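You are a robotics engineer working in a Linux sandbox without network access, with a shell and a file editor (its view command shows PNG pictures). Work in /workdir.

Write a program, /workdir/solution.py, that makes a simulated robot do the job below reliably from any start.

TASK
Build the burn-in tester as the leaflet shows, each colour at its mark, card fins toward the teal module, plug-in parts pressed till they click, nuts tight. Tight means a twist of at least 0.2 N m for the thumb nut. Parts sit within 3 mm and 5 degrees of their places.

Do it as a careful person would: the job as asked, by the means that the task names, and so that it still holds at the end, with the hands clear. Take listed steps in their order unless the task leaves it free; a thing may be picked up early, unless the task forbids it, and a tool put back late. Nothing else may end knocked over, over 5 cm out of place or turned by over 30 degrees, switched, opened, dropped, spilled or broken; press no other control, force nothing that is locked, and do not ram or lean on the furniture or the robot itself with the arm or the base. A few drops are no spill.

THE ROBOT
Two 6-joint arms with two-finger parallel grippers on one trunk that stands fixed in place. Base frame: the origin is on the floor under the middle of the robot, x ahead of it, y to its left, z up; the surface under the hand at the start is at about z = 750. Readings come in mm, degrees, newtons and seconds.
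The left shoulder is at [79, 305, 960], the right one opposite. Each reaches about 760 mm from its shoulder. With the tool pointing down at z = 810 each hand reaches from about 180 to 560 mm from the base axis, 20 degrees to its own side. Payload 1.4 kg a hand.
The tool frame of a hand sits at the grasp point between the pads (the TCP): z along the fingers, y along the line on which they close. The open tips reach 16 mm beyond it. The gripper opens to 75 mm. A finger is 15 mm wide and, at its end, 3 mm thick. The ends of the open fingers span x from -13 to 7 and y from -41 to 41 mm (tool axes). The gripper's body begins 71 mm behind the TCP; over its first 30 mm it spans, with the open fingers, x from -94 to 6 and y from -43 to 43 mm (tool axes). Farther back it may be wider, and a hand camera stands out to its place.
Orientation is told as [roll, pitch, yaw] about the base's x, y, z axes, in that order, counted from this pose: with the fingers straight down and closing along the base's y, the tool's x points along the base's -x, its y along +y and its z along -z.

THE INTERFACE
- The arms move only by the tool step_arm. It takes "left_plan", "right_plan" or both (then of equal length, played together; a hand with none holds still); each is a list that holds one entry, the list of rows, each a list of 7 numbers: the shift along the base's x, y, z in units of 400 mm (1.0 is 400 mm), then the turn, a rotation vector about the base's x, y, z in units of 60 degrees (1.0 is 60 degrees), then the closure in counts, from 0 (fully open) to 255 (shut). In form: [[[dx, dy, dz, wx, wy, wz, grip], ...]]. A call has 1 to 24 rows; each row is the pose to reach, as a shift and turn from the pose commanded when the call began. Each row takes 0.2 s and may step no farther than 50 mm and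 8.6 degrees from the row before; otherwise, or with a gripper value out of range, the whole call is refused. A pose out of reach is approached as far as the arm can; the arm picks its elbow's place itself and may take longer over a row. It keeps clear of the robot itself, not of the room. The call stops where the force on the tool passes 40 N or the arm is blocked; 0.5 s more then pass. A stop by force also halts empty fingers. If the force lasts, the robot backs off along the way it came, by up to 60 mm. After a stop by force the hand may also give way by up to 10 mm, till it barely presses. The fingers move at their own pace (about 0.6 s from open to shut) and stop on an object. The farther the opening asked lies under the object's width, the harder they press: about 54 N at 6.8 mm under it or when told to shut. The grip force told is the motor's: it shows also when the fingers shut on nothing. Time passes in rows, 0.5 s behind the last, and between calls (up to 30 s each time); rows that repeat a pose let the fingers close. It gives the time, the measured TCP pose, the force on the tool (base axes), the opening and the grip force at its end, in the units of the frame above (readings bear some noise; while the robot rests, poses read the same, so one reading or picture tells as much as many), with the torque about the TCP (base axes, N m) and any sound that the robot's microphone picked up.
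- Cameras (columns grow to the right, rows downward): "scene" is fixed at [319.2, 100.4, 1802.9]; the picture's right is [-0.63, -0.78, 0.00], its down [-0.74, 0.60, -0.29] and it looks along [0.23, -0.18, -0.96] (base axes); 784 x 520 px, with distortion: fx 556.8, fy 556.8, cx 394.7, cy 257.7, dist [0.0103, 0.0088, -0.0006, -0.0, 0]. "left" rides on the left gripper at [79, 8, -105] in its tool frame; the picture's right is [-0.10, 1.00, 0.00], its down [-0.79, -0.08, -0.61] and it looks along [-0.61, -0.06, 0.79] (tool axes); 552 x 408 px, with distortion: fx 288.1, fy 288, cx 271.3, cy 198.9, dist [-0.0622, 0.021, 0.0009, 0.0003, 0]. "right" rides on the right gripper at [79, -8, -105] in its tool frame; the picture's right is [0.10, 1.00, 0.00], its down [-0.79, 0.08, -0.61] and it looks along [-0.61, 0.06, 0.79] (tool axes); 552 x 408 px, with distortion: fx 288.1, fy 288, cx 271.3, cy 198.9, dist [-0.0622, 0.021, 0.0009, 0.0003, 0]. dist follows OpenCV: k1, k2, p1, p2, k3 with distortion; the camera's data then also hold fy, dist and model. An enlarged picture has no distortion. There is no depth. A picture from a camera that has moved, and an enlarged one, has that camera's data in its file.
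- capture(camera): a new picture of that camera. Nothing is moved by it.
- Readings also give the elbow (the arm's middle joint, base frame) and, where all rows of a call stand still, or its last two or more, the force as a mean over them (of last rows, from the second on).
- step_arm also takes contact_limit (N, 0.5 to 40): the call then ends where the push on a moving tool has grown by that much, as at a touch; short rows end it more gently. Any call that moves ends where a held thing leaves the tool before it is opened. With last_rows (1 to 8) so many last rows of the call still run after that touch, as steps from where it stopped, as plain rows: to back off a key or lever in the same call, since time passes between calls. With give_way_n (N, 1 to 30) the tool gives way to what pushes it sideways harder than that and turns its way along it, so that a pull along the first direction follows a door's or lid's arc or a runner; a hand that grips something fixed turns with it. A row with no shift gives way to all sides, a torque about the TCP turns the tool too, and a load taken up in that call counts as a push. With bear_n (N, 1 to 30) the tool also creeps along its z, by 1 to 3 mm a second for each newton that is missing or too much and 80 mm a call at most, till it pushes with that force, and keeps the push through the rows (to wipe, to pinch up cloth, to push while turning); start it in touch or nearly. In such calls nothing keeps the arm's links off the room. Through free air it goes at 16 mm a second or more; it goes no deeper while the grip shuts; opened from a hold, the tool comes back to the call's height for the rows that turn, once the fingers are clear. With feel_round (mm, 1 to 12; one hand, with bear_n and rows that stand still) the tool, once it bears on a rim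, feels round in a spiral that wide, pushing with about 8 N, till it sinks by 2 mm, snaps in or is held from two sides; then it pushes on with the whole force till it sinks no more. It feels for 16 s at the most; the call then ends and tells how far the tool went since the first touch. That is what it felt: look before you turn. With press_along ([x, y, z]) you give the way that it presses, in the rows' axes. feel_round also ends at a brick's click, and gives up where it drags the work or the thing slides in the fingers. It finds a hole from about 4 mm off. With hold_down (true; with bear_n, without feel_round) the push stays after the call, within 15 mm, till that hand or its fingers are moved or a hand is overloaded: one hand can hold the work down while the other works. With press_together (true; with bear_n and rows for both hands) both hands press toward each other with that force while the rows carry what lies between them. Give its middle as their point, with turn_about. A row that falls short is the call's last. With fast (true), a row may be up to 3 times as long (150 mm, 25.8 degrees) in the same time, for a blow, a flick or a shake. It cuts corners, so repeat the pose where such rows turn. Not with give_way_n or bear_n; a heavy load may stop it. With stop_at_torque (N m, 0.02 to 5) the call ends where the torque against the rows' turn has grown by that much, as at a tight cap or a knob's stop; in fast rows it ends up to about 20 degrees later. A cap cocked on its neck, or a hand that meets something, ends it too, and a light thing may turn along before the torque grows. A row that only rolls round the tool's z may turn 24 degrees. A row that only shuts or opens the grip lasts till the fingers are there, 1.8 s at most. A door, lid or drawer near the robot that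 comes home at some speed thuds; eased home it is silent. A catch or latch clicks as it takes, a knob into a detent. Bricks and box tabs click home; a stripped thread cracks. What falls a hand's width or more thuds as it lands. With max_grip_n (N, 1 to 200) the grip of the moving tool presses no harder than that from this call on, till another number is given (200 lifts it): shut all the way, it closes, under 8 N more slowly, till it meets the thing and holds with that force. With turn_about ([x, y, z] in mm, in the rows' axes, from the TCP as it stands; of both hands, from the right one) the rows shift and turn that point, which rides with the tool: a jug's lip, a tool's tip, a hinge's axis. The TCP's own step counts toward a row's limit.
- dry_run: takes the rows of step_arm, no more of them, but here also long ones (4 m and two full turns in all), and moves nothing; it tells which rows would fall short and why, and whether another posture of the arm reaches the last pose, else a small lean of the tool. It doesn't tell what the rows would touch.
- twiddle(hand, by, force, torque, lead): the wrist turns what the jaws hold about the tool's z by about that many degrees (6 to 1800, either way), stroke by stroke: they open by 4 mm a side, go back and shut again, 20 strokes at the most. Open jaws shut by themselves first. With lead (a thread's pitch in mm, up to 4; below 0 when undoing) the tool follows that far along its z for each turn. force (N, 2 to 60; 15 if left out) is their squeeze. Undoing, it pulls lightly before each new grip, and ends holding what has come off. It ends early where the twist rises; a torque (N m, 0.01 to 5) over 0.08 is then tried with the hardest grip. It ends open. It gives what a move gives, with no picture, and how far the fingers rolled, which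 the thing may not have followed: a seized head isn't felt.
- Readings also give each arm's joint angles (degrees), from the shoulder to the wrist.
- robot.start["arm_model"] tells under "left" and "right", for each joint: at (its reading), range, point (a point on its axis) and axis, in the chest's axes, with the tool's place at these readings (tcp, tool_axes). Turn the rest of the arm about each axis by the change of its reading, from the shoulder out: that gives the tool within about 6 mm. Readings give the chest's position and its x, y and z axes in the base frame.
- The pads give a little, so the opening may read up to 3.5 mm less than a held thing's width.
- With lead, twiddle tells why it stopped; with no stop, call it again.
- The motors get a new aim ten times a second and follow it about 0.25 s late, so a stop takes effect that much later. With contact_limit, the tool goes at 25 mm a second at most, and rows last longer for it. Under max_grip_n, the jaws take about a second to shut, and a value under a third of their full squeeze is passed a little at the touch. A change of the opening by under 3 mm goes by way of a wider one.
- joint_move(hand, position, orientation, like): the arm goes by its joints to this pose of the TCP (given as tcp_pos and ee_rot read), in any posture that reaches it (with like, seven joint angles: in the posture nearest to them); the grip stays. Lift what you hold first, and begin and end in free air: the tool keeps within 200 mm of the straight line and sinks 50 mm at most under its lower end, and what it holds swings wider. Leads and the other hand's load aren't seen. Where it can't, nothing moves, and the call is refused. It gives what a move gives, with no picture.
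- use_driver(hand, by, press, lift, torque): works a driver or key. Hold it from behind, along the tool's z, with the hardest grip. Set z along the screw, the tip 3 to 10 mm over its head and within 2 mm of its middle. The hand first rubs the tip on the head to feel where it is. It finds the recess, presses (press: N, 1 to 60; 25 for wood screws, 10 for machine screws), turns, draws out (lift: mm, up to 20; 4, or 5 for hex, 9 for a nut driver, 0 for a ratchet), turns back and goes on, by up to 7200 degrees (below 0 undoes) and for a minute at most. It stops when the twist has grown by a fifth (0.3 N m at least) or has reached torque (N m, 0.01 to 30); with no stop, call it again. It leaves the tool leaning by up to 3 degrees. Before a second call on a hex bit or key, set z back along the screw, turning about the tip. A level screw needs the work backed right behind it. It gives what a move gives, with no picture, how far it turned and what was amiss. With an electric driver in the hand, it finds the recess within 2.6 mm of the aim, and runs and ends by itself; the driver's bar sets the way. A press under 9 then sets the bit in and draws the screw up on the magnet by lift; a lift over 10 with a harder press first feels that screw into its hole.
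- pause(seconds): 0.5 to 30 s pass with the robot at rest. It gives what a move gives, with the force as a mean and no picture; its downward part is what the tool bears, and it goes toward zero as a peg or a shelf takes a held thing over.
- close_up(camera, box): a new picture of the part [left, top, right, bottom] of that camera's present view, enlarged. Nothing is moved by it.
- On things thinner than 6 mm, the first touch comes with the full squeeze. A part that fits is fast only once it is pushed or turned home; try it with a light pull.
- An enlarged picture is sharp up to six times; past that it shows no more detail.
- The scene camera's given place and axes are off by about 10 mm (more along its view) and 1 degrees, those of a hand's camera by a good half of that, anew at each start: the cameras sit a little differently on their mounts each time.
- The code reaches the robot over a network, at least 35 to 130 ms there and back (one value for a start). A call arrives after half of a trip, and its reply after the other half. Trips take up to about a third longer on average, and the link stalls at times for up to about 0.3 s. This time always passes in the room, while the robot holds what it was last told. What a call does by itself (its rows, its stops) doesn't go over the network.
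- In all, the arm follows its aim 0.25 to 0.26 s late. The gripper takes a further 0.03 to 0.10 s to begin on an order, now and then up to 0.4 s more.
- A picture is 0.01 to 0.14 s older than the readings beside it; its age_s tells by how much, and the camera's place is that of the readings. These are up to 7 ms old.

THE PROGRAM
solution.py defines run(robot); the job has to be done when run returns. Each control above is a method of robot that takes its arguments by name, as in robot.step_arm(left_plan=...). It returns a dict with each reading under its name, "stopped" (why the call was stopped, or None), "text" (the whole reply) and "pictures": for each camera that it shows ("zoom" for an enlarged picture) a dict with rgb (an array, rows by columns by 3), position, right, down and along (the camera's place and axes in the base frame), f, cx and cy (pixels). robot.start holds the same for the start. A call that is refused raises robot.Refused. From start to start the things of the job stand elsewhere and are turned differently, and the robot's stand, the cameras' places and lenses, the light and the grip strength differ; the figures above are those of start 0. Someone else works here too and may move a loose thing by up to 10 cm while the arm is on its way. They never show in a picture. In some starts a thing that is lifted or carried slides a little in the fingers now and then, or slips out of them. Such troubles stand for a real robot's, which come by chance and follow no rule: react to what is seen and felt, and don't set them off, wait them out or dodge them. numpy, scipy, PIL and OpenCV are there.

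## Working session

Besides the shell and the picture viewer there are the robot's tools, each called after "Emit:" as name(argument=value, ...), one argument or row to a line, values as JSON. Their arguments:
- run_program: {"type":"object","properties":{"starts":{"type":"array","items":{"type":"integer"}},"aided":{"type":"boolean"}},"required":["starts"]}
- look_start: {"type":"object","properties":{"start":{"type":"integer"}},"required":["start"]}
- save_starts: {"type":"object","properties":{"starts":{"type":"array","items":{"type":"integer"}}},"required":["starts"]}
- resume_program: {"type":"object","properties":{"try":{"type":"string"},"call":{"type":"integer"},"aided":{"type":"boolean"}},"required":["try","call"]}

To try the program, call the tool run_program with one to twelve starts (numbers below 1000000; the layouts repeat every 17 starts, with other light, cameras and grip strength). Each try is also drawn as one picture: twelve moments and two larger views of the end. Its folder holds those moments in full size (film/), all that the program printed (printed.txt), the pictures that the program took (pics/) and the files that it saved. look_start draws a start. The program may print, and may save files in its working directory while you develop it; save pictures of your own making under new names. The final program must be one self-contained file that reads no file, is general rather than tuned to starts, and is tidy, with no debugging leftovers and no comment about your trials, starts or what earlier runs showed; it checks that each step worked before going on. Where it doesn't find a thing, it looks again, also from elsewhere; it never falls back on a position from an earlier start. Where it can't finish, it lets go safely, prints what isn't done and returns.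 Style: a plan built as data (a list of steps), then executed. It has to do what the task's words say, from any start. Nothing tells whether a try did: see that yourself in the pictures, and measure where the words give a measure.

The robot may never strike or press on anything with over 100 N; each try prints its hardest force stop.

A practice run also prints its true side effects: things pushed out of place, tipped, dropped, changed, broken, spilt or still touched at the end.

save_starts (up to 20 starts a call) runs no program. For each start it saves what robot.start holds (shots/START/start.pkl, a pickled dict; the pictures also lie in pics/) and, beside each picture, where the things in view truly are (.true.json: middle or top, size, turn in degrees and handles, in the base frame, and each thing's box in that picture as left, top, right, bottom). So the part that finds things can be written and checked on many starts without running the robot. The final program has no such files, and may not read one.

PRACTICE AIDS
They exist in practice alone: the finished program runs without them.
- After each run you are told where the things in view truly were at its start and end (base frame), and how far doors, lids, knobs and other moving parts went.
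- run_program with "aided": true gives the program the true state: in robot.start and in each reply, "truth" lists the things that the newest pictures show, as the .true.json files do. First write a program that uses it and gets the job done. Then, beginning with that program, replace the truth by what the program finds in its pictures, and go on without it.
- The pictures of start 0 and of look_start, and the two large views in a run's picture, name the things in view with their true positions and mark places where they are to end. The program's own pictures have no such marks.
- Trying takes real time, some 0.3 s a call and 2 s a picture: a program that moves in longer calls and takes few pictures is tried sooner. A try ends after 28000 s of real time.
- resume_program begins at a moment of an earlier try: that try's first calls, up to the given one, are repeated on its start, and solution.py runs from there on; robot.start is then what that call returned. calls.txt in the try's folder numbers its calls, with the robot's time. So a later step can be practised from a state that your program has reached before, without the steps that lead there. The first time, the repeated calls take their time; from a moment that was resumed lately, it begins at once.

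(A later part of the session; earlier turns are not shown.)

Emit:
run_program(
  starts=[18,19,20,21,22,23],
  aided=true,
)

```text
start 18: the program ran to its end; ended at 514 s after 342 calls; force stops 1, the hardest at 40 N; side effects: none; picture: runs/029_start18/film.png
truly, at the start (base frame, mm): retaining bar middle [644.0, -331.0, 766.0], turned -100.0 degrees; fan cartridge middle [572.0, 279.0, 784.0], turned -86.0 degrees; fan cartridge middle [579.0, 183.0, 784.0], turned -86.0 degrees; plug-in relay middle [466.0, -262.0, 767.0], turned -115.0 degrees; plug-in relay middle [597.0, -463.0, 767.0], turned -89.0 degrees; power module middle [573.0, -285.0, 763.0], turned -95.0 degrees; network module middle [567.0, -225.0, 763.0], turned -88.0 degrees; red computer card middle [435.0, 204.0, 786.0], turned -94.0 degrees; yellow computer card middle [430.0, 140.0, 786.0], turned -94.0 degrees; green computer card middle [439.0, 268.0, 786.0], turned -94.0 degrees; white computer card middle [432.0, 172.0, 786.0], turned -94.0 degrees; orange computer card middle [437.0, 236.0, 786.0], turned -94.0 degrees; purple blade fuse middle [395.0, -208.0, 764.0], turned -104.0 degrees; orange blade fuse middle [404.0, -173.0, 764.0], turned -104.0 degrees; orange blade fuse middle [386.0, -243.0, 764.0], turned -104.0 degrees; purple blade fuse middle [369.0, -313.0, 764.0], turned -104.0 degrees
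truly, at the end (base frame, mm): retaining bar middle [644.0, -331.0, 766.0], turned -100.0 degrees; fan cartridge middle [539.0, -27.0, 757.0], turned -82.0 degrees; fan cartridge middle [481.0, -54.0, 793.0], turned -89.0 degrees; plug-in relay middle [470.0, -124.0, 780.0], turned -88.0 degrees; plug-in relay middle [465.0, 88.0, 781.0], turned -87.0 degrees; power module middle [361.0, 85.0, 776.0], turned -88.0 degrees; network module middle [367.0, -127.0, 776.0], turned -88.0 degrees; red computer card middle [435.0, 204.0, 786.0], turned -94.0 degrees; yellow computer card middle [430.0, 140.0, 786.0], turned -94.0 degrees; green computer card middle [439.0, 268.0, 786.0], turned -94.0 degrees; white computer card middle [432.0, 172.0, 786.0], turned -94.0 degrees; orange computer card middle [437.0, 236.0, 786.0], turned -94.0 degrees; purple blade fuse middle [395.0, -217.0, 764.0], turned -103.0 degrees; orange blade fuse middle [403.0, -182.0, 764.0], turned -103.0 degrees; orange blade fuse middle [387.0, -252.0, 764.0], turned -103.0 degrees; purple blade fuse middle [371.0, -322.0, 764.0], turned -103.0 degrees
fit fan 2 of 2: the left arm was stopped on its way
fit fan 1 of 2: the fan has moved
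fit fan 1 of 2: the fan has moved
fit fan 1 of 2: the fan has moved
NOT DONE from 9 fit fan 1 of 2

start 19: the program ran to its end; ended at 1275 s after 784 calls; force stops 0; side effects: none; picture: runs/029_start19/film.png
truly, at the start (base frame, mm): retaining bar middle [645.0, -339.0, 766.0], turned -100.0 degrees; fan cartridge middle [625.0, 235.0, 784.0], turned -57.0 degrees; fan cartridge middle [677.0, 154.0, 784.0], turned -57.0 degrees; plug-in relay middle [520.0, -374.0, 767.0], turned -67.0 degrees; plug-in relay middle [498.0, -297.0, 767.0], turned -82.0 degrees; power module middle [561.0, -308.0, 763.0], turned -87.0 degrees; network module middle [577.0, -222.0, 763.0], turned -90.0 degrees; red computer card middle [411.0, 201.0, 786.0], turned -95.0 degrees; yellow computer card middle [405.0, 138.0, 786.0], turned -95.0 degrees; green computer card middle [417.0, 265.0, 786.0], turned -95.0 degrees; white computer card middle [408.0, 169.0, 786.0], turned -95.0 degrees; orange computer card middle [414.0, 233.0, 786.0], turned -95.0 degrees; purple blade fuse middle [421.0, -207.0, 764.0], turned -89.0 degrees; orange blade fuse middle [421.0, -171.0, 764.0], turned -89.0 degrees; orange blade fuse middle [422.0, -243.0, 764.0], turned -89.0 degrees; purple blade fuse middle [422.0, -315.0, 764.0], turned -89.0 degrees
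truly, at the end (base frame, mm): retaining bar middle [403.0, -26.0, 834.0], turned -91.0 degrees; fan cartridge middle [462.0, -62.0, 793.0], turned -90.0 degrees; fan cartridge middle [462.0, 10.0, 793.0], turned -90.0 degrees; plug-in relay middle [448.0, -131.0, 780.0], turned -90.0 degrees; plug-in relay middle [449.0, 80.0, 780.0], turned -90.0 degrees; power module middle [346.0, 81.0, 776.0], turned -90.0 degrees; network module middle [345.0, -131.0, 776.0], turned -90.0 degrees; red computer card middle [403.0, 26.0, 797.0], turned -90.0 degrees; yellow computer card middle [403.0, 0.0, 797.0], turned -90.0 degrees; green computer card middle [403.0, -26.0, 797.0], turned -90.0 degrees; white computer card middle [403.0, -52.0, 797.0], turned -90.0 degrees; orange computer card middle [403.0, -78.0, 797.0], turned -90.0 degrees; purple blade fuse middle [333.0, -51.0, 774.0], turned -90.0 degrees; orange blade fuse middle [333.0, 1.0, 774.0], turned -90.0 degrees; orange blade fuse middle [333.0, -77.0, 774.0], turned -90.0 degrees; purple blade fuse middle [333.0, 27.0, 774.0], turned -90.0 degrees
fit relay 2 of 2: the relay is not where it was
tighten nut 2 of 2: the fingers missed the nut
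tighten nut 2 of 2: the fingers missed the nut
done

start 20: the program ran to its end; ended at 380 s after 240 calls; force stops 0; side effects: none; picture: runs/029_start20/film.png
truly, at the start (base frame, mm): retaining bar middle [652.0, -340.0, 766.0], turned -87.0 degrees; fan cartridge middle [693.0, 201.0, 784.0], turned -95.0 degrees; fan cartridge middle [684.0, 106.0, 784.0], turned -95.0 degrees; plug-in relay middle [545.0, -410.0, 767.0], turned -63.0 degrees; plug-in relay middle [695.0, -491.0, 767.0], turned -97.0 degrees; power module middle [581.0, -343.0, 763.0], turned -82.0 degrees; network module middle [575.0, -286.0, 763.0], turned -102.0 degrees; red computer card middle [539.0, 189.0, 786.0], turned -97.0 degrees; yellow computer card middle [531.0, 126.0, 786.0], turned -97.0 degrees; green computer card middle [546.0, 253.0, 786.0], turned -97.0 degrees; white computer card middle [535.0, 157.0, 786.0], turned -97.0 degrees; orange computer card middle [543.0, 221.0, 786.0], turned -97.0 degrees; purple blade fuse middle [455.0, -319.0, 764.0], turned -91.0 degrees; orange blade fuse middle [456.0, -283.0, 764.0], turned -91.0 degrees; orange blade fuse middle [455.0, -355.0, 764.0], turned -91.0 degrees; purple blade fuse middle [454.0, -427.0, 764.0], turned -91.0 degrees
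truly, at the end (base frame, mm): retaining bar middle [652.0, -340.0, 766.0], turned -87.0 degrees; fan cartridge middle [473.0, -106.0, 793.0], turned -92.0 degrees; fan cartridge middle [683.0, 105.0, 784.0], turned -94.0 degrees; plug-in relay middle [457.0, -176.0, 780.0], turned -92.0 degrees; plug-in relay middle [465.0, 36.0, 780.0], turned -93.0 degrees; power module middle [362.0, 40.0, 776.0], turned -92.0 degrees; network module middle [354.0, -172.0, 776.0], turned -92.0 degrees; red computer card middle [539.0, 189.0, 786.0], turned -97.0 degrees; yellow computer card middle [531.0, 126.0, 786.0], turned -97.0 degrees; green computer card middle [546.0, 253.0, 786.0], turned -97.0 degrees; white computer card middle [535.0, 157.0, 786.0], turned -97.0 degrees; orange computer card middle [543.0, 221.0, 786.0], turned -97.0 degrees; purple blade fuse middle [455.0, -319.0, 764.0], turned -91.0 degrees; orange blade fuse middle [456.0, -283.0, 764.0], turned -91.0 degrees; orange blade fuse middle [455.0, -355.0, 764.0], turned -91.0 degrees; purple blade fuse middle [454.0, -427.0, 764.0], turned -91.0 degrees
fit fan 1 of 2: no hand can bring a fan to its seat
fit fan 1 of 2: no hand can bring a fan to its seat
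fit fan 1 of 2: no hand can bring a fan to its seat
NOT DONE from 9 fit fan 1 of 2

start 21: the program ran to its end; ended at 1079 s after 688 calls; force stops 0; side effects: none; picture: runs/029_start21/film.png
truly, at the start (base frame, mm): retaining bar middle [660.0, -299.0, 766.0], turned -94.0 degrees; fan cartridge middle [625.0, 302.0, 784.0], turned -90.0 degrees; fan cartridge middle [626.0, 206.0, 784.0], turned -90.0 degrees; plug-in relay middle [563.0, -361.0, 767.0], turned -119.0 degrees; plug-in relay middle [546.0, -426.0, 767.0], turned -118.0 degrees; power module middle [558.0, -288.0, 763.0], turned -83.0 degrees; network module middle [557.0, -223.0, 763.0], turned -86.0 degrees; red computer card middle [484.0, 206.0, 786.0], turned -82.0 degrees; yellow computer card middle [493.0, 142.0, 786.0], turned -82.0 degrees; green computer card middle [475.0, 269.0, 786.0], turned -82.0 degrees; white computer card middle [488.0, 174.0, 786.0], turned -82.0 degrees; orange computer card middle [479.0, 237.0, 786.0], turned -82.0 degrees; purple blade fuse middle [392.0, -205.0, 764.0], turned -102.0 degrees; orange blade fuse middle [399.0, -170.0, 764.0], turned -102.0 degrees; orange blade fuse middle [384.0, -240.0, 764.0], turned -102.0 degrees; purple blade fuse middle [369.0, -311.0, 764.0], turned -102.0 degrees
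truly, at the end (base frame, mm): retaining bar middle [420.0, -21.0, 834.0], turned -90.0 degrees; fan cartridge middle [480.0, -57.0, 793.0], turned -90.0 degrees; fan cartridge middle [480.0, 15.0, 793.0], turned -90.0 degrees; plug-in relay middle [467.0, -127.0, 780.0], turned -90.0 degrees; plug-in relay middle [467.0, 85.0, 780.0], turned -90.0 degrees; power module middle [363.0, 85.0, 776.0], turned -90.0 degrees; network module middle [363.0, -127.0, 776.0], turned -90.0 degrees; red computer card middle [420.0, 30.0, 797.0], turned -90.0 degrees; yellow computer card middle [421.0, 4.0, 797.0], turned -90.0 degrees; green computer card middle [421.0, -22.0, 797.0], turned -89.0 degrees; white computer card middle [421.0, -47.0, 797.0], turned -90.0 degrees; orange computer card middle [420.0, -73.0, 797.0], turned -90.0 degrees; purple blade fuse middle [351.0, -47.0, 774.0], turned -90.0 degrees; orange blade fuse middle [351.0, 4.0, 774.0], turned -90.0 degrees; orange blade fuse middle [351.0, -73.0, 773.0], turned -90.0 degrees; purple blade fuse middle [351.0, 31.0, 774.0], turned -89.0 degrees
done

start 22: the program ran to its end; ended at 912 s after 677 calls; force stops 4, the hardest at 54 N; side effects: none; picture: runs/029_start22/film.png
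truly, at the start (base frame, mm): retaining bar middle [644.0, -344.0, 766.0], turned -93.0 degrees; fan cartridge middle [566.0, 256.0, 784.0], turned -60.0 degrees; fan cartridge middle [613.0, 172.0, 784.0], turned -60.0 degrees; plug-in relay middle [563.0, -358.0, 767.0], turned -92.0 degrees; plug-in relay middle [553.0, -451.0, 767.0], turned -50.0 degrees; power module middle [568.0, -285.0, 763.0], turned -89.0 degrees; network module middle [557.0, -220.0, 763.0], turned -94.0 degrees; red computer card middle [407.0, 193.0, 786.0], turned -124.0 degrees; yellow computer card middle [372.0, 140.0, 786.0], turned -124.0 degrees; green computer card middle [443.0, 247.0, 786.0], turned -124.0 degrees; white computer card middle [390.0, 167.0, 786.0], turned -124.0 degrees; orange computer card middle [425.0, 220.0, 786.0], turned -124.0 degrees; purple blade fuse middle [368.0, -256.0, 764.0], turned -65.0 degrees; orange blade fuse middle [353.0, -223.0, 764.0], turned -65.0 degrees; orange blade fuse middle [383.0, -288.0, 764.0], turned -65.0 degrees; purple blade fuse middle [413.0, -354.0, 764.0], turned -65.0 degrees
truly, at the end (base frame, mm): retaining bar middle [407.0, -48.0, 834.0], turned -92.0 degrees; fan cartridge middle [464.0, -86.0, 793.0], turned -92.0 degrees; fan cartridge middle [467.0, -14.0, 793.0], turned -92.0 degrees; plug-in relay middle [450.0, -156.0, 780.0], turned -92.0 degrees; plug-in relay middle [456.0, 56.0, 780.0], turned -92.0 degrees; power module middle [353.0, 59.0, 776.0], turned -92.0 degrees; network module middle [346.0, -153.0, 776.0], turned -91.0 degrees; red computer card middle [408.0, 3.0, 797.0], turned -91.0 degrees; yellow computer card middle [408.0, -23.0, 797.0], turned -92.0 degrees; green computer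 card middle [407.0, -49.0, 797.0], turned -92.0 degrees; white computer card middle [406.0, -75.0, 797.0], turned -92.0 degrees; orange computer card middle [405.0, -101.0, 797.0], turned -92.0 degrees; purple blade fuse middle [336.0, -73.0, 774.0], turned -92.0 degrees; orange blade fuse middle [335.0, -99.0, 774.0], turned -92.0 degrees; orange blade fuse middle [337.0, -47.0, 773.0], turned -92.0 degrees; purple blade fuse middle [339.0, 6.0, 774.0], turned -92.0 degrees
fit nut 2 of 2: the right arm was stopped on its way
fit nut 2 of 2: the right arm was stopped on its way
fit nut 2 of 2: the right arm was stopped on its way
while taking the hands away: the right arm was stopped on its way
NOT DONE from 21 fit nut 2 of 2

start 23: the program ran to its end; ended at 1152 s after 740 calls; force stops 0; side effects: none; picture: runs/029_start23/film.png
truly, at the start (base frame, mm): retaining bar middle [662.0, -338.0, 766.0], turned -88.0 degrees; fan cartridge middle [676.0, 266.0, 784.0], turned -74.0 degrees; fan cartridge middle [703.0, 174.0, 784.0], turned -74.0 degrees; plug-in relay middle [510.0, -390.0, 767.0], turned -94.0 degrees; plug-in relay middle [514.0, -439.0, 767.0], turned -117.0 degrees; power module middle [563.0, -308.0, 763.0], turned -86.0 degrees; network module middle [563.0, -234.0, 763.0], turned -90.0 degrees; red computer card middle [459.0, 218.0, 786.0], turned -113.0 degrees; yellow computer card middle [434.0, 159.0, 786.0], turned -113.0 degrees; green computer card middle [484.0, 277.0, 786.0], turned -113.0 degrees; white computer card middle [446.0, 188.0, 786.0], turned -113.0 degrees; orange computer card middle [471.0, 247.0, 786.0], turned -113.0 degrees; purple blade fuse middle [374.0, -262.0, 764.0], turned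 -66.0 degrees; orange blade fuse middle [359.0, -229.0, 764.0], turned -66.0 degrees; orange blade fuse middle [388.0, -295.0, 764.0], turned -66.0 degrees; purple blade fuse middle [417.0, -361.0, 764.0], turned -66.0 degrees
truly, at the end (base frame, mm): retaining bar middle [425.0, -41.0, 834.0], turned -88.0 degrees; fan cartridge middle [485.0, -75.0, 793.0], turned -88.0 degrees; fan cartridge middle [482.0, -3.0, 793.0], turned -88.0 degrees; plug-in relay middle [474.0, -145.0, 780.0], turned -88.0 degrees; plug-in relay middle [466.0, 67.0, 780.0], turned -88.0 degrees; power module middle [363.0, 63.0, 776.0], turned -88.0 degrees; network module middle [371.0, -149.0, 776.0], turned -88.0 degrees; red computer card middle [422.0, 10.0, 797.0], turned -87.0 degrees; yellow computer card middle [423.0, -15.0, 797.0], turned -87.0 degrees; green computer card middle [425.0, -42.0, 797.0], turned -87.0 degrees; white computer card middle [426.0, -68.0, 797.0], turned -88.0 degrees; orange computer card middle [426.0, -93.0, 797.0], turned -87.0 degrees; purple blade fuse middle [356.0, -70.0, 774.0], turned -88.0 degrees; orange blade fuse middle [357.0, -96.0, 774.0], turned -88.0 degrees; orange blade fuse middle [355.0, -44.0, 774.0], turned -88.0 degrees; purple blade fuse middle [353.0, 8.0, 774.0], turned -88.0 degrees
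done
```

```bash
cd /workdir; tail -3 /tmp/mem.txt; sort -k2 -n /tmp/mem.txt | tail -1; sed -n '/STEP 8/,$p' runs/029_start18/log.txt | grep -v "locate" | cut -c1-190 | head -60; grep -n "stopped\|blocked\|thud" runs/029_start18/trace.txt | cut -c1-420
```

```text
12:49:18 472 0.00
12:50:18 367 0.00
12:51:18 535 0.24
12:21:17 1150 1.27
 546 #### STEP 8 fit fan 2 of 2
 546 CHECKPOINT 8 229
 546 ==  fan left 60 24 8.39
 552   resync [2.8 1.5 5.9 0.7 0.5 -0.4]
 552   resync [0.0 0.0 0.0 0.0 0.0 0.0]
 556 inspect fan left 1.00 98 [1.0 -1.0 -0.6 0.3 0.2 0.3]
 559  at [-1.7 -3.7 -0.2 -0.1 0.1 -0.4] [-3.0 0.6 -0.3]
 564  gripped [0.9 0.3 1.2 0.0 -0.4 0.2] 59.10
 566  lifted 59.10
 571 TROUBLE fit fan 2 of 2 the left arm was stopped on its way
 574   resync [-1.0 -0.1 1.2 -0.5 0.0 -0.1]
 581   resync [3.6 2.2 -2.1 0.1 0.0 -0.2]
 615 ==  fan left 60 24 8.39
 619 inspect fan left 0.98 101 [2.9 -1.1 -0.1 0.2 0.1 0.1]
 623  at [2.7 -1.1 2.0 -0.2 -0.3 0.0] [9.6 -2.9 -0.6]
 627  gripped [0.1 -0.1 -0.4 0.1 0.2 -0.1] 59.10
 629  lifted 58.90
 634  in hand 0.83 116 [3.0 -0.5 6.0 0.4 0.4 -0.2]
 634   loose 0.83 116 [2.9 -0.5 6.3 0.4 0.5 -0.2]
 635 left chassis 0.80 426 [-1.1 -2.9 0.6 -0.1 0.1 0.0] 5.00
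 641  in hand 0.67 60 [6.2 1.1 2.3 0.2 1.1 -0.4]
 642   loose 0.64 58 [6.9 1.4 2.0 -0.3 2.1 -0.7]
 642 left chassis 0.76 209 [-2.0 -1.5 1.3 0.1 0.7 -0.1] 15.80
 653  settled [0.0 0.0 0.0] [0.4 -1.4 20.6 -0.0 -0.2 0.2]
 655  in [1.1 0.9 16.3 -0.3 -0.2 -0.2] [1.7 -1.5 4.4]
 659  in hand 0.64 56 [-1.3 -0.5 -1.0 0.8 -0.7 0.1]
 659   loose 0.92 89 [3.0 -0.5 6.1 0.5 0.5 -0.1]
 660 left chassis 0.85 211 [-0.7 -0.9 -0.1 -0.0 -0.1 0.0] 2.79
 672  settled [0.0 0.0 0.0] [-0.7 -1.2 18.5 -0.1 0.2 0.1]
 675  in [-0.3 0.7 10.7 0.3 -0.0 0.0] [2.6 -1.5 1.8]
 678  down [1.7 2.1 6.0 0.1 -0.2 -0.0] [2.2 -2.6 1.6] 0
 681  press [-0.2 3.3 -2.6 0.2 0.4 -0.2] [-8.0 6.6 4.8] 1
 684  hops 1
 690 left chassis 0.74 322 [-0.9 -1.3 1.8 -0.1 0.4 -0.1] 8.56
 690  SEATED fan 0.81 [0.0 0.0 -0.3 -0.4 -0.1 -0.3]
 690  RESULT [{'name': 'fan cartridge', 'centre': [481.0, -54.0, 793.0], 'yaw': -89.0, 'tilt': 0, 'foot_top_z': [763.0, 823.0]}] [471.0 -62.4 793.6]
 690 #### STEP 9 fit fan 1 of 2
 690 CHECKPOINT 9 297
 690 ==  fan right 15 21 19.50
 702 inspect fan right 0.27 30 [4.1 -12.8 2.6 0.1 -0.7 0.8]
 705 inspect fan right 0.69 37 [-21.6 11.4 -0.5 -0.0 -0.0 -0.6]
 705 TROUBLE fit fan 1 of 2 the fan has moved
 744 ==  fan right 15 21 19.50
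 750 inspect fan right 0.31 22 [5.2 -12.7 0.3 0.2 -0.2 0.0]
 753 inspect fan right 0.80 41 [-38.5 -19.1 -1.4 0.0 0.2 -0.8]
 753 TROUBLE fit fan 1 of 2 the fan has moved
 786 ==  fan right 15 21 19.50
 792 inspect fan right 0.37 34 [-9.0 -16.3 -1.0 0.2 -0.0 -0.6]
 795 inspect fan right 0.80 41 [-38.1 -20.3 -1.3 0.0 0.1 -0.7]
 795 TROUBLE fit fan 1 of 2 the fan has moved
 795 CHECKPOINT fail 337
225:225 step_arm {'right_plan': '3 rows to [-14.4, -14.9, -31.1, -4.3, 4.4, 0.6, 255.0]'} -> t328.9 [464.0, 109.2, 793.5] [6.0, -20.9, -4.5] F[-4.8, -4.9, -0.5] T[0.02, -0.11, -0.01] g27.0/51.4 heard: snap | stopped in row 3 (right hand): the force on the tool passed its limit at 40 N (the readings are from after the stop); the commanded pose is now the measured one
242:242 step_arm {'left_plan': '16 rows to [-131.2, -331.5, 90.9, -4.7, -3.9, -2.8, 255.0]'} -> t359.7 [440.9, -52.2, 933.2] [-6.7, -29.4, 5.4] F[-0.6, 0.6, -0.6] T[-0.01, -0.03, 0.03] g0.0/35.0 heard: thud | stopped in row 16 (left hand): the held thing left the tool; the commanded pose is now the measured one
```

```bash
cd /workdir; for s in 19 20 21 22 23; do echo == $s; grep -n "stopped\|blocked\|thud\|REFUSED" runs/029_start$s/trace.txt | cut -c1-400; done; sed -n '/STEP 21/,$p' runs/029_start22/log.txt | grep -v "locate" | cut -c1-190 | head -30
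```

```text
== 19
639:639 step_arm {'right_plan': '11 rows to [0.0, -2.7, 1.6, 0.3, -4.8, 167.1, 255.0]', 'fast': True, 'max_grip_n': 14, 'stop_at_torque': 0.2} -> t1001.9 [415.9, -91.6, 856.4] [1.2, -5.6, 47.4] F[7.6, 4.5, 0.7] T[0.02, 0.03, -0.05] g5.5/0.1 stopped in row 7 (right hand): the held thing left the tool; the commanded pose is now the measured one
665:665 step_arm {'right_plan': '11 rows to [1.0, 0.3, 5.8, 1.0, -4.8, 167.6, 255.0]', 'fast': True, 'max_grip_n': 14, 'stop_at_torque': 0.2} -> t1040.2 [421.1, -105.3, 857.5] [2.3, -3.9, 1.9] F[1.6, 1.1, 0.0] T[-0.09, -0.08, -0.07] g6.8/0.0 stopped in row 8 (right hand): the held thing left the tool; the commanded pose is now the measured one
688:688 step_arm {'right_plan': '11 rows to [1.5, -0.1, 6.1, 1.1, -4.8, 167.6, 255.0]', 'fast': True, 'max_grip_n': 14, 'stop_at_torque': 0.2} -> t1072.2 [401.8, -107.2, 855.2] [1.7, -0.2, 64.0] F[3.6, 1.6, 2.4] T[0.05, -0.04, -0.02] g24.3/13.4 stopped in row 5 (right hand): the torque grew by the amount asked; the commanded pose is now the measured one
769:769 step_arm {'left_plan': '11 rows to [1.1, -2.0, 0.1, 7.8, -5.4, 167.0, 255.0]', 'fast': True, 'max_grip_n': 14, 'stop_at_torque': 0.2} -> t1253.9 [408.4, 62.6, 853.8] [-2.9, -0.1, -127.3] F[-1.8, 2.2, -0.1] T[0.1, 0.06, 0.05] g23.9/13.7 stopped in row 11 (left hand): the torque grew by the amount asked; the commanded pose is now the measured one
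== 20
== 21
599:599 step_arm {'right_plan': '11 rows to [7.5, -2.2, 3.1, -2.4, -9.7, 166.9, 255.0]', 'fast': True, 'max_grip_n': 14, 'stop_at_torque': 0.2} -> t895.0 [419.7, -95.4, 857.3] [2.4, -2.5, 21.2] F[-2.0, 0.4, 1.0] T[-0.04, -0.11, -0.08] g23.5/13.7 stopped in row 7 (right hand): the torque grew by the amount asked; the commanded pose is now the measured one
674:674 step_arm {'left_plan': '11 rows to [-4.8, -4.3, 2.0, -8.9, 3.0, 167.0, 255.0]', 'fast': True, 'max_grip_n': 14, 'stop_at_torque': 0.2} -> t1060.7 [417.5, 44.8, 861.3] [3.2, -2.0, -103.6] F[-1.5, 1.4, 0.0] T[-0.01, 0.15, -0.03] g23.7/8.9 stopped in row 11 (left hand): the torque grew by the amount asked; the commanded pose is now the measured one
== 22
662:662 step_arm {'right_plan': '18 rows to [30.2, 40.4, 15.5, -19.4, 48.0, -43.0, 124.1]'} -> t896.7 [292.4, -365.1, 857.0] [-8.0, -52.1, 56.5] F[0.9, -4.8, -0.1] T[0.07, -0.01, 0.01] g39.0/0.0 stopped in row 4 (right hand): the force on the tool passed its limit at 40 N (the readings are from after the stop); the commanded pose is now the measured one
667:667 step_arm {'right_plan': '18 rows to [-81.9, 8.6, 66.2, -20.2, 62.0, -52.2, 124.1]'} -> t902.3 [291.3, -365.3, 897.0] [-21.9, -66.0, 69.7] F[-0.8, -0.9, 1.7] T[0.0, 0.23, 0.05] g39.0/0.1 stopped in row 2 (right hand): the force on the tool passed its limit at 54 N (the readings are from after the stop); the commanded pose is now the measured one
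672:672 step_arm {'right_plan': '18 rows to [-83.2, 6.4, 64.8, -20.3, 63.9, -52.6, 124.1]'} -> t907.2 [289.0, -365.6, 893.0] [-21.1, -64.3, 70.2] F[-0.3, -0.9, -1.4] T[-0.08, -0.1, 0.03] g39.0/0.0 stopped in row 3 (right hand): the force on the tool passed its limit at 50 N (the readings are from after the stop); the commanded pose is now the measured one
677:677 step_arm {'right_plan': '18 rows to [-84.2, 4.4, 64.2, -20.4, 63.9, -53.1, 124.1]'} -> t912.2 [289.0, -363.9, 892.2] [-21.2, -63.9, 70.7] F[-0.6, -2.2, -1.3] T[-0.11, -0.07, 0.06] g39.0/0.0 stopped in row 3 (right hand): the force on the tool passed its limit at 47 N (the readings are from after the stop); the commanded pose is now the measured one
== 23
628:628 step_arm {'right_plan': '11 rows to [3.0, -6.5, -1.4, -12.9, -5.4, 166.7, 255.0]', 'fast': True, 'max_grip_n': 14, 'stop_at_torque': 0.2} -> t943.2 [428.0, -110.5, 856.9] [0.6, -4.9, -3.6] F[2.5, 0.8, -0.2] T[-0.02, -0.02, 0.0] g24.0/9.2 stopped in row 9 (right hand): the torque grew by the amount asked; the commanded pose is now the measured one
644:644 step_arm {'right_plan': '11 rows to [3.0, -6.5, -1.4, -12.9, -5.4, 166.7, 255.0]', 'fast': True, 'max_grip_n': 14, 'stop_at_torque': 0.2} -> t961.7 [429.3, -114.5, 859.3] [-4.6, 1.7, 116.9] F[3.7, 1.9, 1.4] T[0.0, 0.08, -0.06] g25.0/9.2 stopped in row 3 (right hand): the torque grew by the amount asked; the commanded pose is now the measured one
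726:726 step_arm {'left_plan': '11 rows to [-1.2, -2.5, 0.2, -4.2, 4.5, 167.1, 255.0]', 'fast': True, 'max_grip_n': 14, 'stop_at_torque': 0.2} -> t1133.2 [421.5, 29.0, 859.1] [2.3, -2.5, -94.0] F[-2.8, 2.9, 0.7] T[-0.03, -0.02, -0.1] g23.5/14.0 stopped in row 10 (left hand): the torque grew by the amount asked; the commanded pose is now the measured one
1555 #### STEP 21 fit nut 2 of 2
1555 CHECKPOINT 21 646
1559 == stage nut right 51 0 [320.0 -340.0 0.0 0.0 0.0 30.0]
1567 inspect nut right 0.75 82 [-1.7 -8.2 2.0 0.1 -0.4 -1.1]
1570  at [1.1 1.4 0.3 0.1 -0.5 0.2] [-14.8 -4.4 3.0]
1573  gripped [0.4 0.6 1.5 0.2 0.1 0.0] 23.90
1575  lifted 23.90
1581   resync [1.7 -0.2 7.3 0.5 0.1 0.2]
1587  set down [-0.8 1.7 2.6 0.3 -0.1 0.0] [1.3 -2.7 3.2] 23.90
1591 ==  nut right 24.50 0 6.00
1593 TROUBLE fit nut 2 of 2 the right arm was stopped on its way
1597   resync [-23.0 -32.8 -1.8 -8.7 9.4 -1.6]
1599 TROUBLE fit nut 2 of 2 the right arm was stopped on its way
1605 TROUBLE fit nut 2 of 2 the right arm was stopped on its way
1605 CHECKPOINT fail 672
```

```bash
cd /workdir; sed -n '/STEP 22/,/STEP 23/p' runs/029_start19/log.txt | grep -v "locate" | cut -c1-150; for s in 19 21 23; do echo == $s; grep "twist\|eased\|turned" runs/029_start$s/log.txt | cut -c1-110; done; grep -h "hops" runs/029_start*/log.txt | awk '{print $NF}' | sort | uniq -c;  grep -h RESULT runs/029*/log.txt | grep -o "'tilt': [0-9.]*" | sort | uniq -c
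```

```text
1502 #### STEP 22 tighten nut 2 of 2
1502 CHECKPOINT 22 610
1508 right chassis 0.80 385 [-0.3 0.5 -1.0 -0.0 0.0 0.3] 3.14
1523  stroke 0 [1.6 -1.3 -1.3 -0.4 -0.4 0.4] 25.50 None
1539  stroke 1 [2.0 -1.8 -0.5 -0.7 -0.6 0.2] 23.80 None
1554  stroke 2 [2.4 -2.6 -0.4 -0.7 -0.5 -0.1] 23.80 None
1568  stroke 3 [2.5 -2.9 -0.7 -0.5 -1.0 -0.3] 23.60 None
1585  stroke 4 [2.3 -2.3 0.4 -0.6 -0.6 0.1] 23.60 None
1603  stroke 5 [1.3 -0.1 -0.7 -0.1 -0.7 -0.0] 23.80 None
1623  stroke 6 [2.8 -3.2 -0.3 -0.4 -0.8 -0.1] 23.60 None
1647  stroke 7 [2.4 -2.4 -0.1 -0.7 -0.5 -0.1] 23.80 None
1668  stroke 8 [1.4 0.2 -0.9 -0.3 -0.6 0.2] 23.80 None
1687  stroke 9 [1.8 -1.4 0.2 -0.7 -0.7 0.1] 23.60 None
1708  stroke 10 [3.0 -3.4 -0.4 -0.6 -0.9 1.0] 24.10 None
1723  stroke 11 [14.0 12.6 0.2 -0.9 -5.4 113.6] 5.50 stopped in row 7 (right hand): the held thing left the tool; the commanded pose is now the measur
1723 TROUBLE tighten nut 2 of 2 the fingers missed the nut
1735   resync [3.8 2.8 -0.9 0.9 -0.5 -0.4]
1738   resync [0.2 0.2 0.6 0.6 -0.1 0.0]
1780 right chassis 0.69 340 [1.1 -1.8 -1.2 -0.2 0.0 -0.2] 6.19
1797  stroke 0 [18.8 0.1 1.1 -1.2 -4.3 68.4] 6.80 stopped in row 8 (right hand): the held thing left the tool; the commanded pose is now the measured 
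1797 TROUBLE tighten nut 2 of 2 the fingers missed the nut
1808   resync [2.5 1.3 1.6 -0.1 -0.5 -0.4]
1812   resync [1.7 0.2 -0.0 0.4 -0.1 -0.1]
1847   resync [-1.6 -4.1 -0.6 -0.2 -0.3 0.2]
1850 right chassis 0.79 386 [0.7 -1.5 -1.1 -0.2 0.1 -0.2] 4.94
1858  stroke 0 [-1.1 -1.3 -0.5 1.1 1.2 130.5] 24.30 stopped in row 5 (right hand): the torque grew by the amount asked; the commanded pose is now the 
1863   twist 62.74 [0.1 0.0 0.0] [-0.6 -0.2 0.0] 23.80
1867   twist 62.14 [0.0 0.1 0.2] [1.8 0.7 -0.2] 23.80
1871   twist 61.24 [0.0 0.2 0.3] [0.1 0.1 2.3] 23.80
1875   twist 60.04 [0.1 0.2 0.3] [2.2 1.8 1.6] 23.80
1879   twist 59.24 [-0.0 0.2 0.3] [2.1 0.9 0.7] 23.80
1883   twist 58.54 [0.0 0.2 0.3] [-0.2 -1.2 0.0] 23.80
1887   twist 57.44 [-0.1 0.1 0.3] [5.6 3.5 0.4] 23.80
1891   twist 56.54 [-0.1 0.2 0.5] [6.8 5.0 1.7] 23.80
1895   eased 56.84 [-0.1 -0.1 0.0] [-5.8 -3.3 -0.2] 23.80 
1898   resync [-1.0 0.6 0.2 -0.3 0.2 0.3]
1900 right chassis 0.85 282 [-0.5 -1.0 0.6 0.2 -0.0 -0.3] 1.56
1900  SEATED nut 0.94 [1.0 -0.0 1.0 1.2 -1.9 0.0]
1900 #### STEP 23 fit nut 1 of 2
== 19
1494  turned 4.70 0.58 24.50
1863   twist 62.74 [0.1 0.0 0.0] [-0.6 -0.2 0.0] 23.80
1867   twist 62.14 [0.0 0.1 0.2] [1.8 0.7 -0.2] 23.80
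1871   twist 61.24 [0.0 0.2 0.3] [0.1 0.1 2.3] 23.80
1875   twist 60.04 [0.1 0.2 0.3] [2.2 1.8 1.6] 23.80
1879   twist 59.24 [-0.0 0.2 0.3] [2.1 0.9 0.7] 23.80
1883   twist 58.54 [0.0 0.2 0.3] [-0.2 -1.2 0.0] 23.80
1887   twist 57.44 [-0.1 0.1 0.3] [5.6 3.5 0.4] 23.80
1891   twist 56.54 [-0.1 0.2 0.5] [6.8 5.0 1.7] 23.80
1895   eased 56.84 [-0.1 -0.1 0.0] [-5.8 -3.3 -0.2] 23.80 
2017  turned 3.53 0.75 24.30
2267   twist -126.49 [0.1 0.1 0.1] [0.6 0.8 0.6] 23.40
2270   twist -126.99 [-0.1 0.0 0.3] [0.0 2.0 0.2] 23.40
2274   twist -127.69 [-0.2 -0.0 0.3] [-1.1 1.5 -0.4] 23.40
2278   twist -128.59 [-0.2 -0.0 0.3] [-2.3 3.0 -0.4] 23.40
2282   twist -129.19 [-0.2 0.0 0.4] [2.4 0.0 0.9] 23.40
2287   twist -129.89 [-0.3 -0.1 0.3] [0.4 1.1 0.5] 23.40
2292   twist -130.58 [-0.3 -0.1 0.3] [2.0 0.1 0.1] 23.40
2296   twist -131.28 [-0.3 0.0 0.3] [6.1 -1.6 -0.6] 23.40
2300   twist -132.07 [-0.3 -0.1 0.4] [-0.6 3.4 0.5] 23.40
2304   eased -131.97 [0.1 0.1 0.2] [-0.2 2.4 0.6] 23.40 
== 21
1400  turned 5.84 1.14 24.40
1576   twist 25.11 [0.1 -0.1 -0.1] [-1.8 -1.0 -0.4] 23.00
1578   twist 24.71 [0.2 -0.0 0.2] [-1.3 -1.0 -0.5] 23.00
1581   twist 23.91 [0.3 0.1 0.3] [-1.0 -1.4 1.2] 23.00
1585   twist 22.91 [0.3 0.1 0.3] [-0.7 -0.9 -0.6] 23.00
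1589   twist 21.91 [0.1 -0.1 0.3] [2.5 1.3 0.0] 23.00
1592   twist 20.91 [0.2 0.1 0.5] [7.6 3.4 1.0] 23.00
1598   eased 21.11 [-0.2 0.3 0.1] [8.6 4.8 0.8] 23.00 
1728  turned 5.61 0.40 24.40
1940   twist -104.55 [-0.0 0.1 -0.0] [-1.3 2.0 -0.2] 23.00
1944   twist -104.95 [-0.2 -0.1 0.2] [0.5 -0.6 -0.2] 23.00
1948   twist -106.05 [-0.1 -0.1 0.3] [-0.6 -0.5 1.0] 23.00
1953   twist -106.45 [-0.2 -0.1 0.3] [1.2 -0.7 0.1] 23.00
1957   twist -107.35 [-0.1 -0.0 0.4] [3.3 -5.5 -0.3] 23.00
1961   twist -107.75 [-0.2 -0.1 0.4] [-0.9 0.3 -0.2] 23.00
1964   twist -108.05 [-0.1 -0.2 0.4] [-1.1 1.1 0.0] 23.00
1968   twist -108.46 [-0.2 -0.1 0.4] [-0.3 -0.1 0.0] 23.00
1972   twist -108.96 [-0.3 -0.2 0.4] [-0.8 1.7 -0.4] 23.00
1976   eased -108.76 [-0.2 -0.1 0.0] [-6.1 6.1 -0.1] 23.00 
== 23
1453  turned 11.81 11.82 24.70
1499  turned 4.58 1.24 24.70
1707   twist -5.21 [-0.1 0.1 0.1] [0.7 -0.2 0.4] 23.30
1712   twist -5.61 [0.4 -0.3 0.2] [-3.4 -1.7 0.4] 23.30
1716   twist -6.41 [0.4 -0.3 0.3] [-1.1 -1.0 1.1] 23.30
1722   twist -7.51 [0.2 -0.3 0.3] [4.0 2.8 0.3] 23.30
1726   twist -8.42 [0.4 -0.3 0.3] [-4.5 -1.9 -0.8] 23.30
1730   twist -8.91 [0.5 -0.2 0.4] [-0.6 -1.2 1.0] 23.30
1735   twist -9.82 [0.3 -0.3 0.4] [2.1 1.6 1.2] 23.30
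1739   twist -10.12 [0.4 -0.3 0.4] [-9.0 -3.6 -0.7] 23.30
1744   twist -10.62 [0.4 -0.3 0.4] [-3.3 -0.7 -0.5] 23.30
1748   twist -11.22 [0.4 -0.3 0.3] [-2.9 -2.1 0.7] 23.30
1752   twist -11.92 [0.4 -0.3 0.3] [-3.6 -1.5 -0.5] 23.30
1755   twist -12.62 [0.3 -0.2 0.4] [-0.3 0.0 1.1] 23.30
1765   eased -13.02 [0.1 -0.0 0.2] [-1.7 -1.2 -0.9] 23.30 
1780   twist 115.24 [0.0 0.1 0.0] [1.9 0.0 1.3] 24.00
1784   twist 114.84 [-0.0 0.2 0.2] [-2.5 -3.4 2.8] 24.00
1788   twist 114.24 [-0.1 0.2 0.3] [2.0 1.4 0.0] 24.00
1792   twist 113.94 [-0.1 0.1 0.4] [1.4 -1.7 -0.1] 24.00
1796   twist 113.55 [-0.1 0.2 0.4] [3.3 0.5 -0.7] 24.00
1800   twist 113.04 [-0.0 0.2 0.3] [2.8 -0.3 0.9] 24.00
1804   twist 112.54 [-0.1 0.2 0.4] [2.3 3.1 3.8] 24.00
1807   eased 112.63 [-0.1 0.1 0.1] [-1.7 -1.8 -0.3] 24.00 
1926  turned 3.32 1.03 24.70
2145   twist -93.01 [0.0 0.1 0.0] [-1.4 0.5 -0.4] 23.00
2149   twist -93.31 [-0.2 -0.1 0.2] [-1.1 0.5 -0.2] 23.00
2154   twist -93.91 [-0.2 -0.2 0.3] [-6.8 6.4 -0.5] 23.00
2158   twist -94.81 [-0.1 -0.1 0.3] [7.3 -5.3 -0.2] 23.00
2162   twist -95.32 [-0.1 -0.1 0.3] [0.1 1.0 -1.2] 23.00
2166   twist -95.92 [-0.2 -0.2 0.3] [-4.0 2.9 0.3] 23.00
2170   twist -96.42 [-0.2 -0.1 0.3] [-2.7 3.7 -0.6] 23.00
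2173   twist -97.12 [-0.1 -0.2 0.4] [-2.8 2.5 -1.0] 23.00
2177   twist -98.02 [0.0 0.1 0.4] [1.5 -0.1 1.0] 22.80
2180   eased -97.82 [-0.1 0.0 0.1] [-0.7 1.8 0.3] 22.80 
     75 0
      6 1
      2 2
      1 8
     53 'tilt': 0
     22 'tilt': 1
     10 'tilt': 2
      1 'tilt': 3
      1 'tilt': 4
```

```bash
cd /workdir; sed -n 655,667p runs/029_start22/trace.txt | cut -c1-230; grep bench runs/029_start22/log.txt; ls runs/029_start22 runs/029_start22/film | head -60 | tr '\n' ' '; grep -h RESULT runs/029*/log.txt | grep "'tilt': [2-9]" | cut -c1-110; grep -B45 "hops 8" runs/029*/log.txt | grep "settled\|down\|press\| in \[" | cut -c10-140 | tail -30
```

```text
655 step_arm {'right_plan': '5 rows to [1.8, -0.0, 36.9, 0.4, -0.6, 0.0, 255.0]'} -> t883.6 [713.6, -129.5, 797.4] [-4.3, -52.0, 22.6] F[2.1, 0.3, -1.7] T[-0.01, -0.05, 0.02] g23.9/58.0 
656 step_arm {'right_plan': '21 rows to [-397.3, -210.3, -22.8, -2.7, -0.1, 30.8, 255.0]'} -> t888.6 [320.2, -340.7, 782.5] [-8.5, -50.8, 56.4] F[-1.0, -2.4, 4.2] T[0.02, 0.08, 0.03] g23.9/58.1 
657 step_arm {'right_plan': '1 rows to [5.4, -2.4, 11.3, 0.1, -0.6, 0.2, 255.0]'} -> t889.4 [321.4, -341.0, 790.7] [-7.4, -51.2, 55.8] F[1.9, -0.5, -4.7] T[-0.05, -0.04, -0.02] g23.9/57.9 
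658 step_arm {'right_plan': '8 rows to [-8.5, 2.5, -32.4, -0.0, 2.2, -0.4, 255.0]'} -> t891.5 [321.1, -339.4, 767.3] [-7.8, -51.5, 56.1] F[1.3, -2.7, 3.2] T[-0.06, 0.12, -0.01] g23.9/58.2 
659 step_arm {'right_plan': '3 rows to [6.1, 0.3, 7.2, 0.3, -1.9, 0.4, 255.0]'} -> t892.7 [321.2, -338.8, 767.8] [-8.0, -51.7, 56.4] F[1.3, -1.6, -2.3] T[-0.04, -0.04, -0.02] g23.9/58.2 
660 step_arm {'right_plan': '1 rows to [0.0, 0.0, 0.0, 0.0, 0.0, 0.0, 124.1]'} -> t893.6 [320.7, -337.7, 768.1] [-7.7, -51.7, 56.1] F[-0.5, -1.2, -1.3] T[0.01, 0.01, -0.01] g39.0/0.0 
661 step_arm {'right_plan': '5 rows to [-28.5, -32.9, 36.1, -0.5, -0.4, -0.1, 124.1]'} -> t895.2 [290.4, -368.8, 801.8] [-8.1, -51.4, 56.3] F[0.3, 5.0, 1.0] T[-0.06, 0.0, -0.05] g39.0/0.0 
662 step_arm {'right_plan': '18 rows to [30.2, 40.4, 15.5, -19.4, 48.0, -43.0, 124.1]'} -> t896.7 [292.4, -365.1, 857.0] [-8.0, -52.1, 56.5] F[0.9, -4.8, -0.1] T[0.07, -0.01, 0.01] g39.0/0.0 stopped in row 4 (right hand): the forc
663 step_arm {'left_plan': '3 rows to [2.8, 0.9, 0.4, 0.4, -0.1, 0.1, 191.4]'} -> t897.8 [181.7, 389.5, 961.4] [-0.6, 5.4, 12.7] F[-1.3, 0.4, -1.6] T[-0.01, 0.04, -0.02] g19.0/0.0 
664 step_arm {'right_plan': '3 rows to [-1.1, 0.2, 1.2, -0.3, -0.2, 0.0, 124.1]'} -> t899.0 [291.6, -365.9, 856.9] [-8.4, -52.0, 56.8] F[1.4, -1.8, -3.2] T[0.36, -0.11, 0.08] g39.0/0.0 
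665 step_arm {'right_plan': '1 rows to [0.0, 0.0, 0.0, 0.0, 0.0, 0.0, 124.1]'} -> t899.7 [291.6, -365.9, 856.8] [-8.4, -52.0, 56.8] F[1.4, -3.0, -2.1] T[0.33, -0.11, 0.09] g39.0/0.1 
666 step_arm {'right_plan': '5 rows to [-31.8, -34.5, 32.1, -0.7, 0.5, -0.1, 124.1]'} -> t901.3 [284.0, -366.0, 891.6] [-15.5, -63.7, 64.3] F[14.3, 14.9, -24.6] T[2.6, -2.75, 0.52] g39.0/0.1 
667 step_arm {'right_plan': '18 rows to [-81.9, 8.6, 66.2, -20.2, 62.0, -52.2, 124.1]'} -> t902.3 [291.3, -365.3, 897.0] [-21.9, -66.0, 69.7] F[-0.8, -0.9, 1.7] T[0.0, 0.23, 0.05] g39.0/0.1 stopped in row 2 (right hand): the force
  86 #### STEP 1 find the edges of the bench
  89 bench 225.00 -540.00
runs/029_start22: calls.txt ck_0.pkl ck_1.pkl ck_10.pkl ck_11.pkl ck_12.pkl ck_13.pkl ck_14.pkl ck_15.pkl ck_16.pkl ck_17.pkl ck_18.pkl ck_19.pkl ck_2.pkl ck_20.pkl ck_21.pkl ck_3.pkl ck_4.pkl ck_5.pkl ck_6.pkl ck_7.pkl ck_8.pkl ck_9.pkl ck_fail.pkl film film.png kept log.txt pics printed.txt solution.py trace.txt  runs/029_start22/film: 00_0s.png 01_38s.png 02_64s.png 03_99s.png 04_143s.png 05_204s.png 06_319s.png 07_442s.png 08_583s.png 09_682s.png 10_797s.png 11_912s.png  485  RESULT [{'name': 'plug-in relay', 'centre': [470.0, -124.0, 780.0], 'yaw': -88.0, 'tilt': 2, 'foot_top_z
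 546  RESULT [{'name': 'plug-in relay', 'centre': [465.0, 88.0, 781.0], 'yaw': -87.0, 'tilt': 4, 'foot_top_z':
 504  RESULT [{'name': 'plug-in relay', 'centre': [449.0, 81.0, 780.0], 'yaw': -90.0, 'tilt': 2, 'foot_top_z':
 402  RESULT [{'name': 'plug-in relay', 'centre': [457.0, -176.0, 780.0], 'yaw': -92.0, 'tilt': 2, 'foot_top_z
 412  RESULT [{'name': 'plug-in relay', 'centre': [467.0, -127.0, 780.0], 'yaw': -90.0, 'tilt': 2, 'foot_top_z
 395  RESULT [{'name': 'plug-in relay', 'centre': [450.0, -156.0, 780.0], 'yaw': -92.0, 'tilt': 2, 'foot_top_z
 493  RESULT [{'name': 'plug-in relay', 'centre': [456.0, 56.0, 780.0], 'yaw': -92.0, 'tilt': 2, 'foot_top_z':
 716  RESULT [{'name': 'orange computer card', 'centre': [405.0, -101.0, 797.0], 'yaw': -92.0, 'tilt': 2, 'foo
 847  RESULT [{'name': 'green computer card', 'centre': [407.0, -49.0, 797.0], 'yaw': -92.0, 'tilt': 2, 'foot_
 902  RESULT [{'name': 'yellow computer card', 'centre': [407.0, -23.0, 797.0], 'yaw': -92.0, 'tilt': 1, 'foot
1484  RESULT [{'name': 'purple blade fuse', 'centre': [339.0, 6.0, 774.0], 'yaw': -92.0, 'tilt': 3, 'foot_top_
 392  RESULT [{'name': 'plug-in relay', 'centre': [469.0, -145.0, 780.0], 'yaw': -90.0, 'tilt': 2, 'foot_top_z
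start22/log.txt-1308  press [-0.2 2.1 0.2 0.0 0.1 0.4] [-2.8 -2.8 14.7] 0
start22/log.txt-1311  press [-1.2 0.8 -0.9 -0.1 0.2 0.4] [-2.2 -1.1 20.6] 0
start22/log.txt-1331  settled [0.8 -0.4 0.0] [2.5 1.5 12.3 0.3 -0.4 -0.1]
start22/log.txt-1334  down [2.5 2.9 1.9 0.6 -0.2 0.1] [-0.9 -1.5 1.7] 8
start22/log.txt-1336  press [1.6 2.4 0.4 0.1 0.3 0.3] [-3.1 -4.3 8.7] 0
start22/log.txt-1338  press [0.9 2.0 -0.5 0.1 0.4 0.3] [-0.2 -0.5 14.5] 0
start22/log.txt-1340  press [0.2 1.5 -1.7 0.0 0.7 0.3] [-3.2 -2.6 19.5] 0
start22/log.txt-1355  settled [0.8 -0.4 0.0] [0.7 0.2 10.6 0.1 0.1 0.2]
start22/log.txt-1358  down [2.3 1.6 3.3 0.2 -0.4 0.0] [-4.8 -5.6 2.3] 8
start22/log.txt-1360  press [2.0 1.0 0.6 -0.2 -0.4 0.0] [-4.0 -4.7 8.5] 0
start22/log.txt-1363  press [1.5 0.3 -0.5 -0.4 -0.2 -0.1] [0.4 0.7 14.5] 0
start22/log.txt-1366  press [1.2 -0.1 -1.2 -0.5 0.0 -0.1] [0.2 1.3 20.3] 0
start22/log.txt-1384  settled [0.0 -1.2 0.0] [3.9 1.0 12.1 0.5 -0.6 -0.4]
start22/log.txt-1386  down [2.9 2.8 2.3 0.7 -0.3 0.3] [-5.0 -5.3 1.9] 8
start22/log.txt-1388  press [2.2 2.2 0.7 0.5 -0.1 0.4] [-4.1 -6.0 8.8] 0
start22/log.txt-1391  press [1.3 2.4 0.0 0.5 0.2 0.6] [0.5 0.6 14.3] 0
start22/log.txt-1393  press [0.8 1.5 -1.4 0.1 0.5 0.6] [-2.1 -0.3 20.1] 0
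start22/log.txt-1416  settled [0.0 -1.2 0.0] [-0.3 0.1 10.8 0.2 0.0 0.1]
start22/log.txt-1418  down [0.4 0.7 9.5 0.3 -0.2 0.1] [-0.6 -0.6 4.9] 8
start22/log.txt-1420  press [-0.4 0.8 8.7 0.2 -0.2 0.1] [1.0 0.6 9.6] 0
start22/log.txt-1423  press [-0.6 -0.5 7.5 0.0 0.1 0.1] [0.3 2.3 14.1] 0
start22/log.txt-1426  press [-1.7 -1.4 6.1 -0.2 0.2 0.0] [0.9 1.4 21.0] 0
start22/log.txt-1438  settled [0.4 -1.2 0.0] [1.0 -0.7 10.6 0.2 0.1 0.0]
start22/log.txt-1442  down [3.7 2.7 3.8 0.3 -0.7 -0.0] [-0.3 0.9 2.8] 8
start22/log.txt-1445  press [2.3 2.2 0.2 -0.1 -0.4 0.2] [-0.4 -1.1 8.3] 0
start22/log.txt-1448  press [1.0 2.4 -0.8 -0.5 -0.0 0.2] [-0.8 -1.5 13.0] 0
start22/log.txt-1450  press [0.8 1.1 -2.0 -0.6 0.2 -0.0] [-0.5 0.7 20.7] 0
start22/log.txt-1472  settled [-1.6 -0.4 0.0] [-0.5 0.8 11.6 0.2 -0.2 -0.0]
start22/log.txt-1475  down [-1.0 0.2 9.1 -0.1 0.1 0.1] [-1.8 -1.0 5.0] 8
start22/log.txt-1477  press [-3.6 -1.0 4.2 -0.7 0.6 0.3] [1.5 2.8 6.8] 1
```

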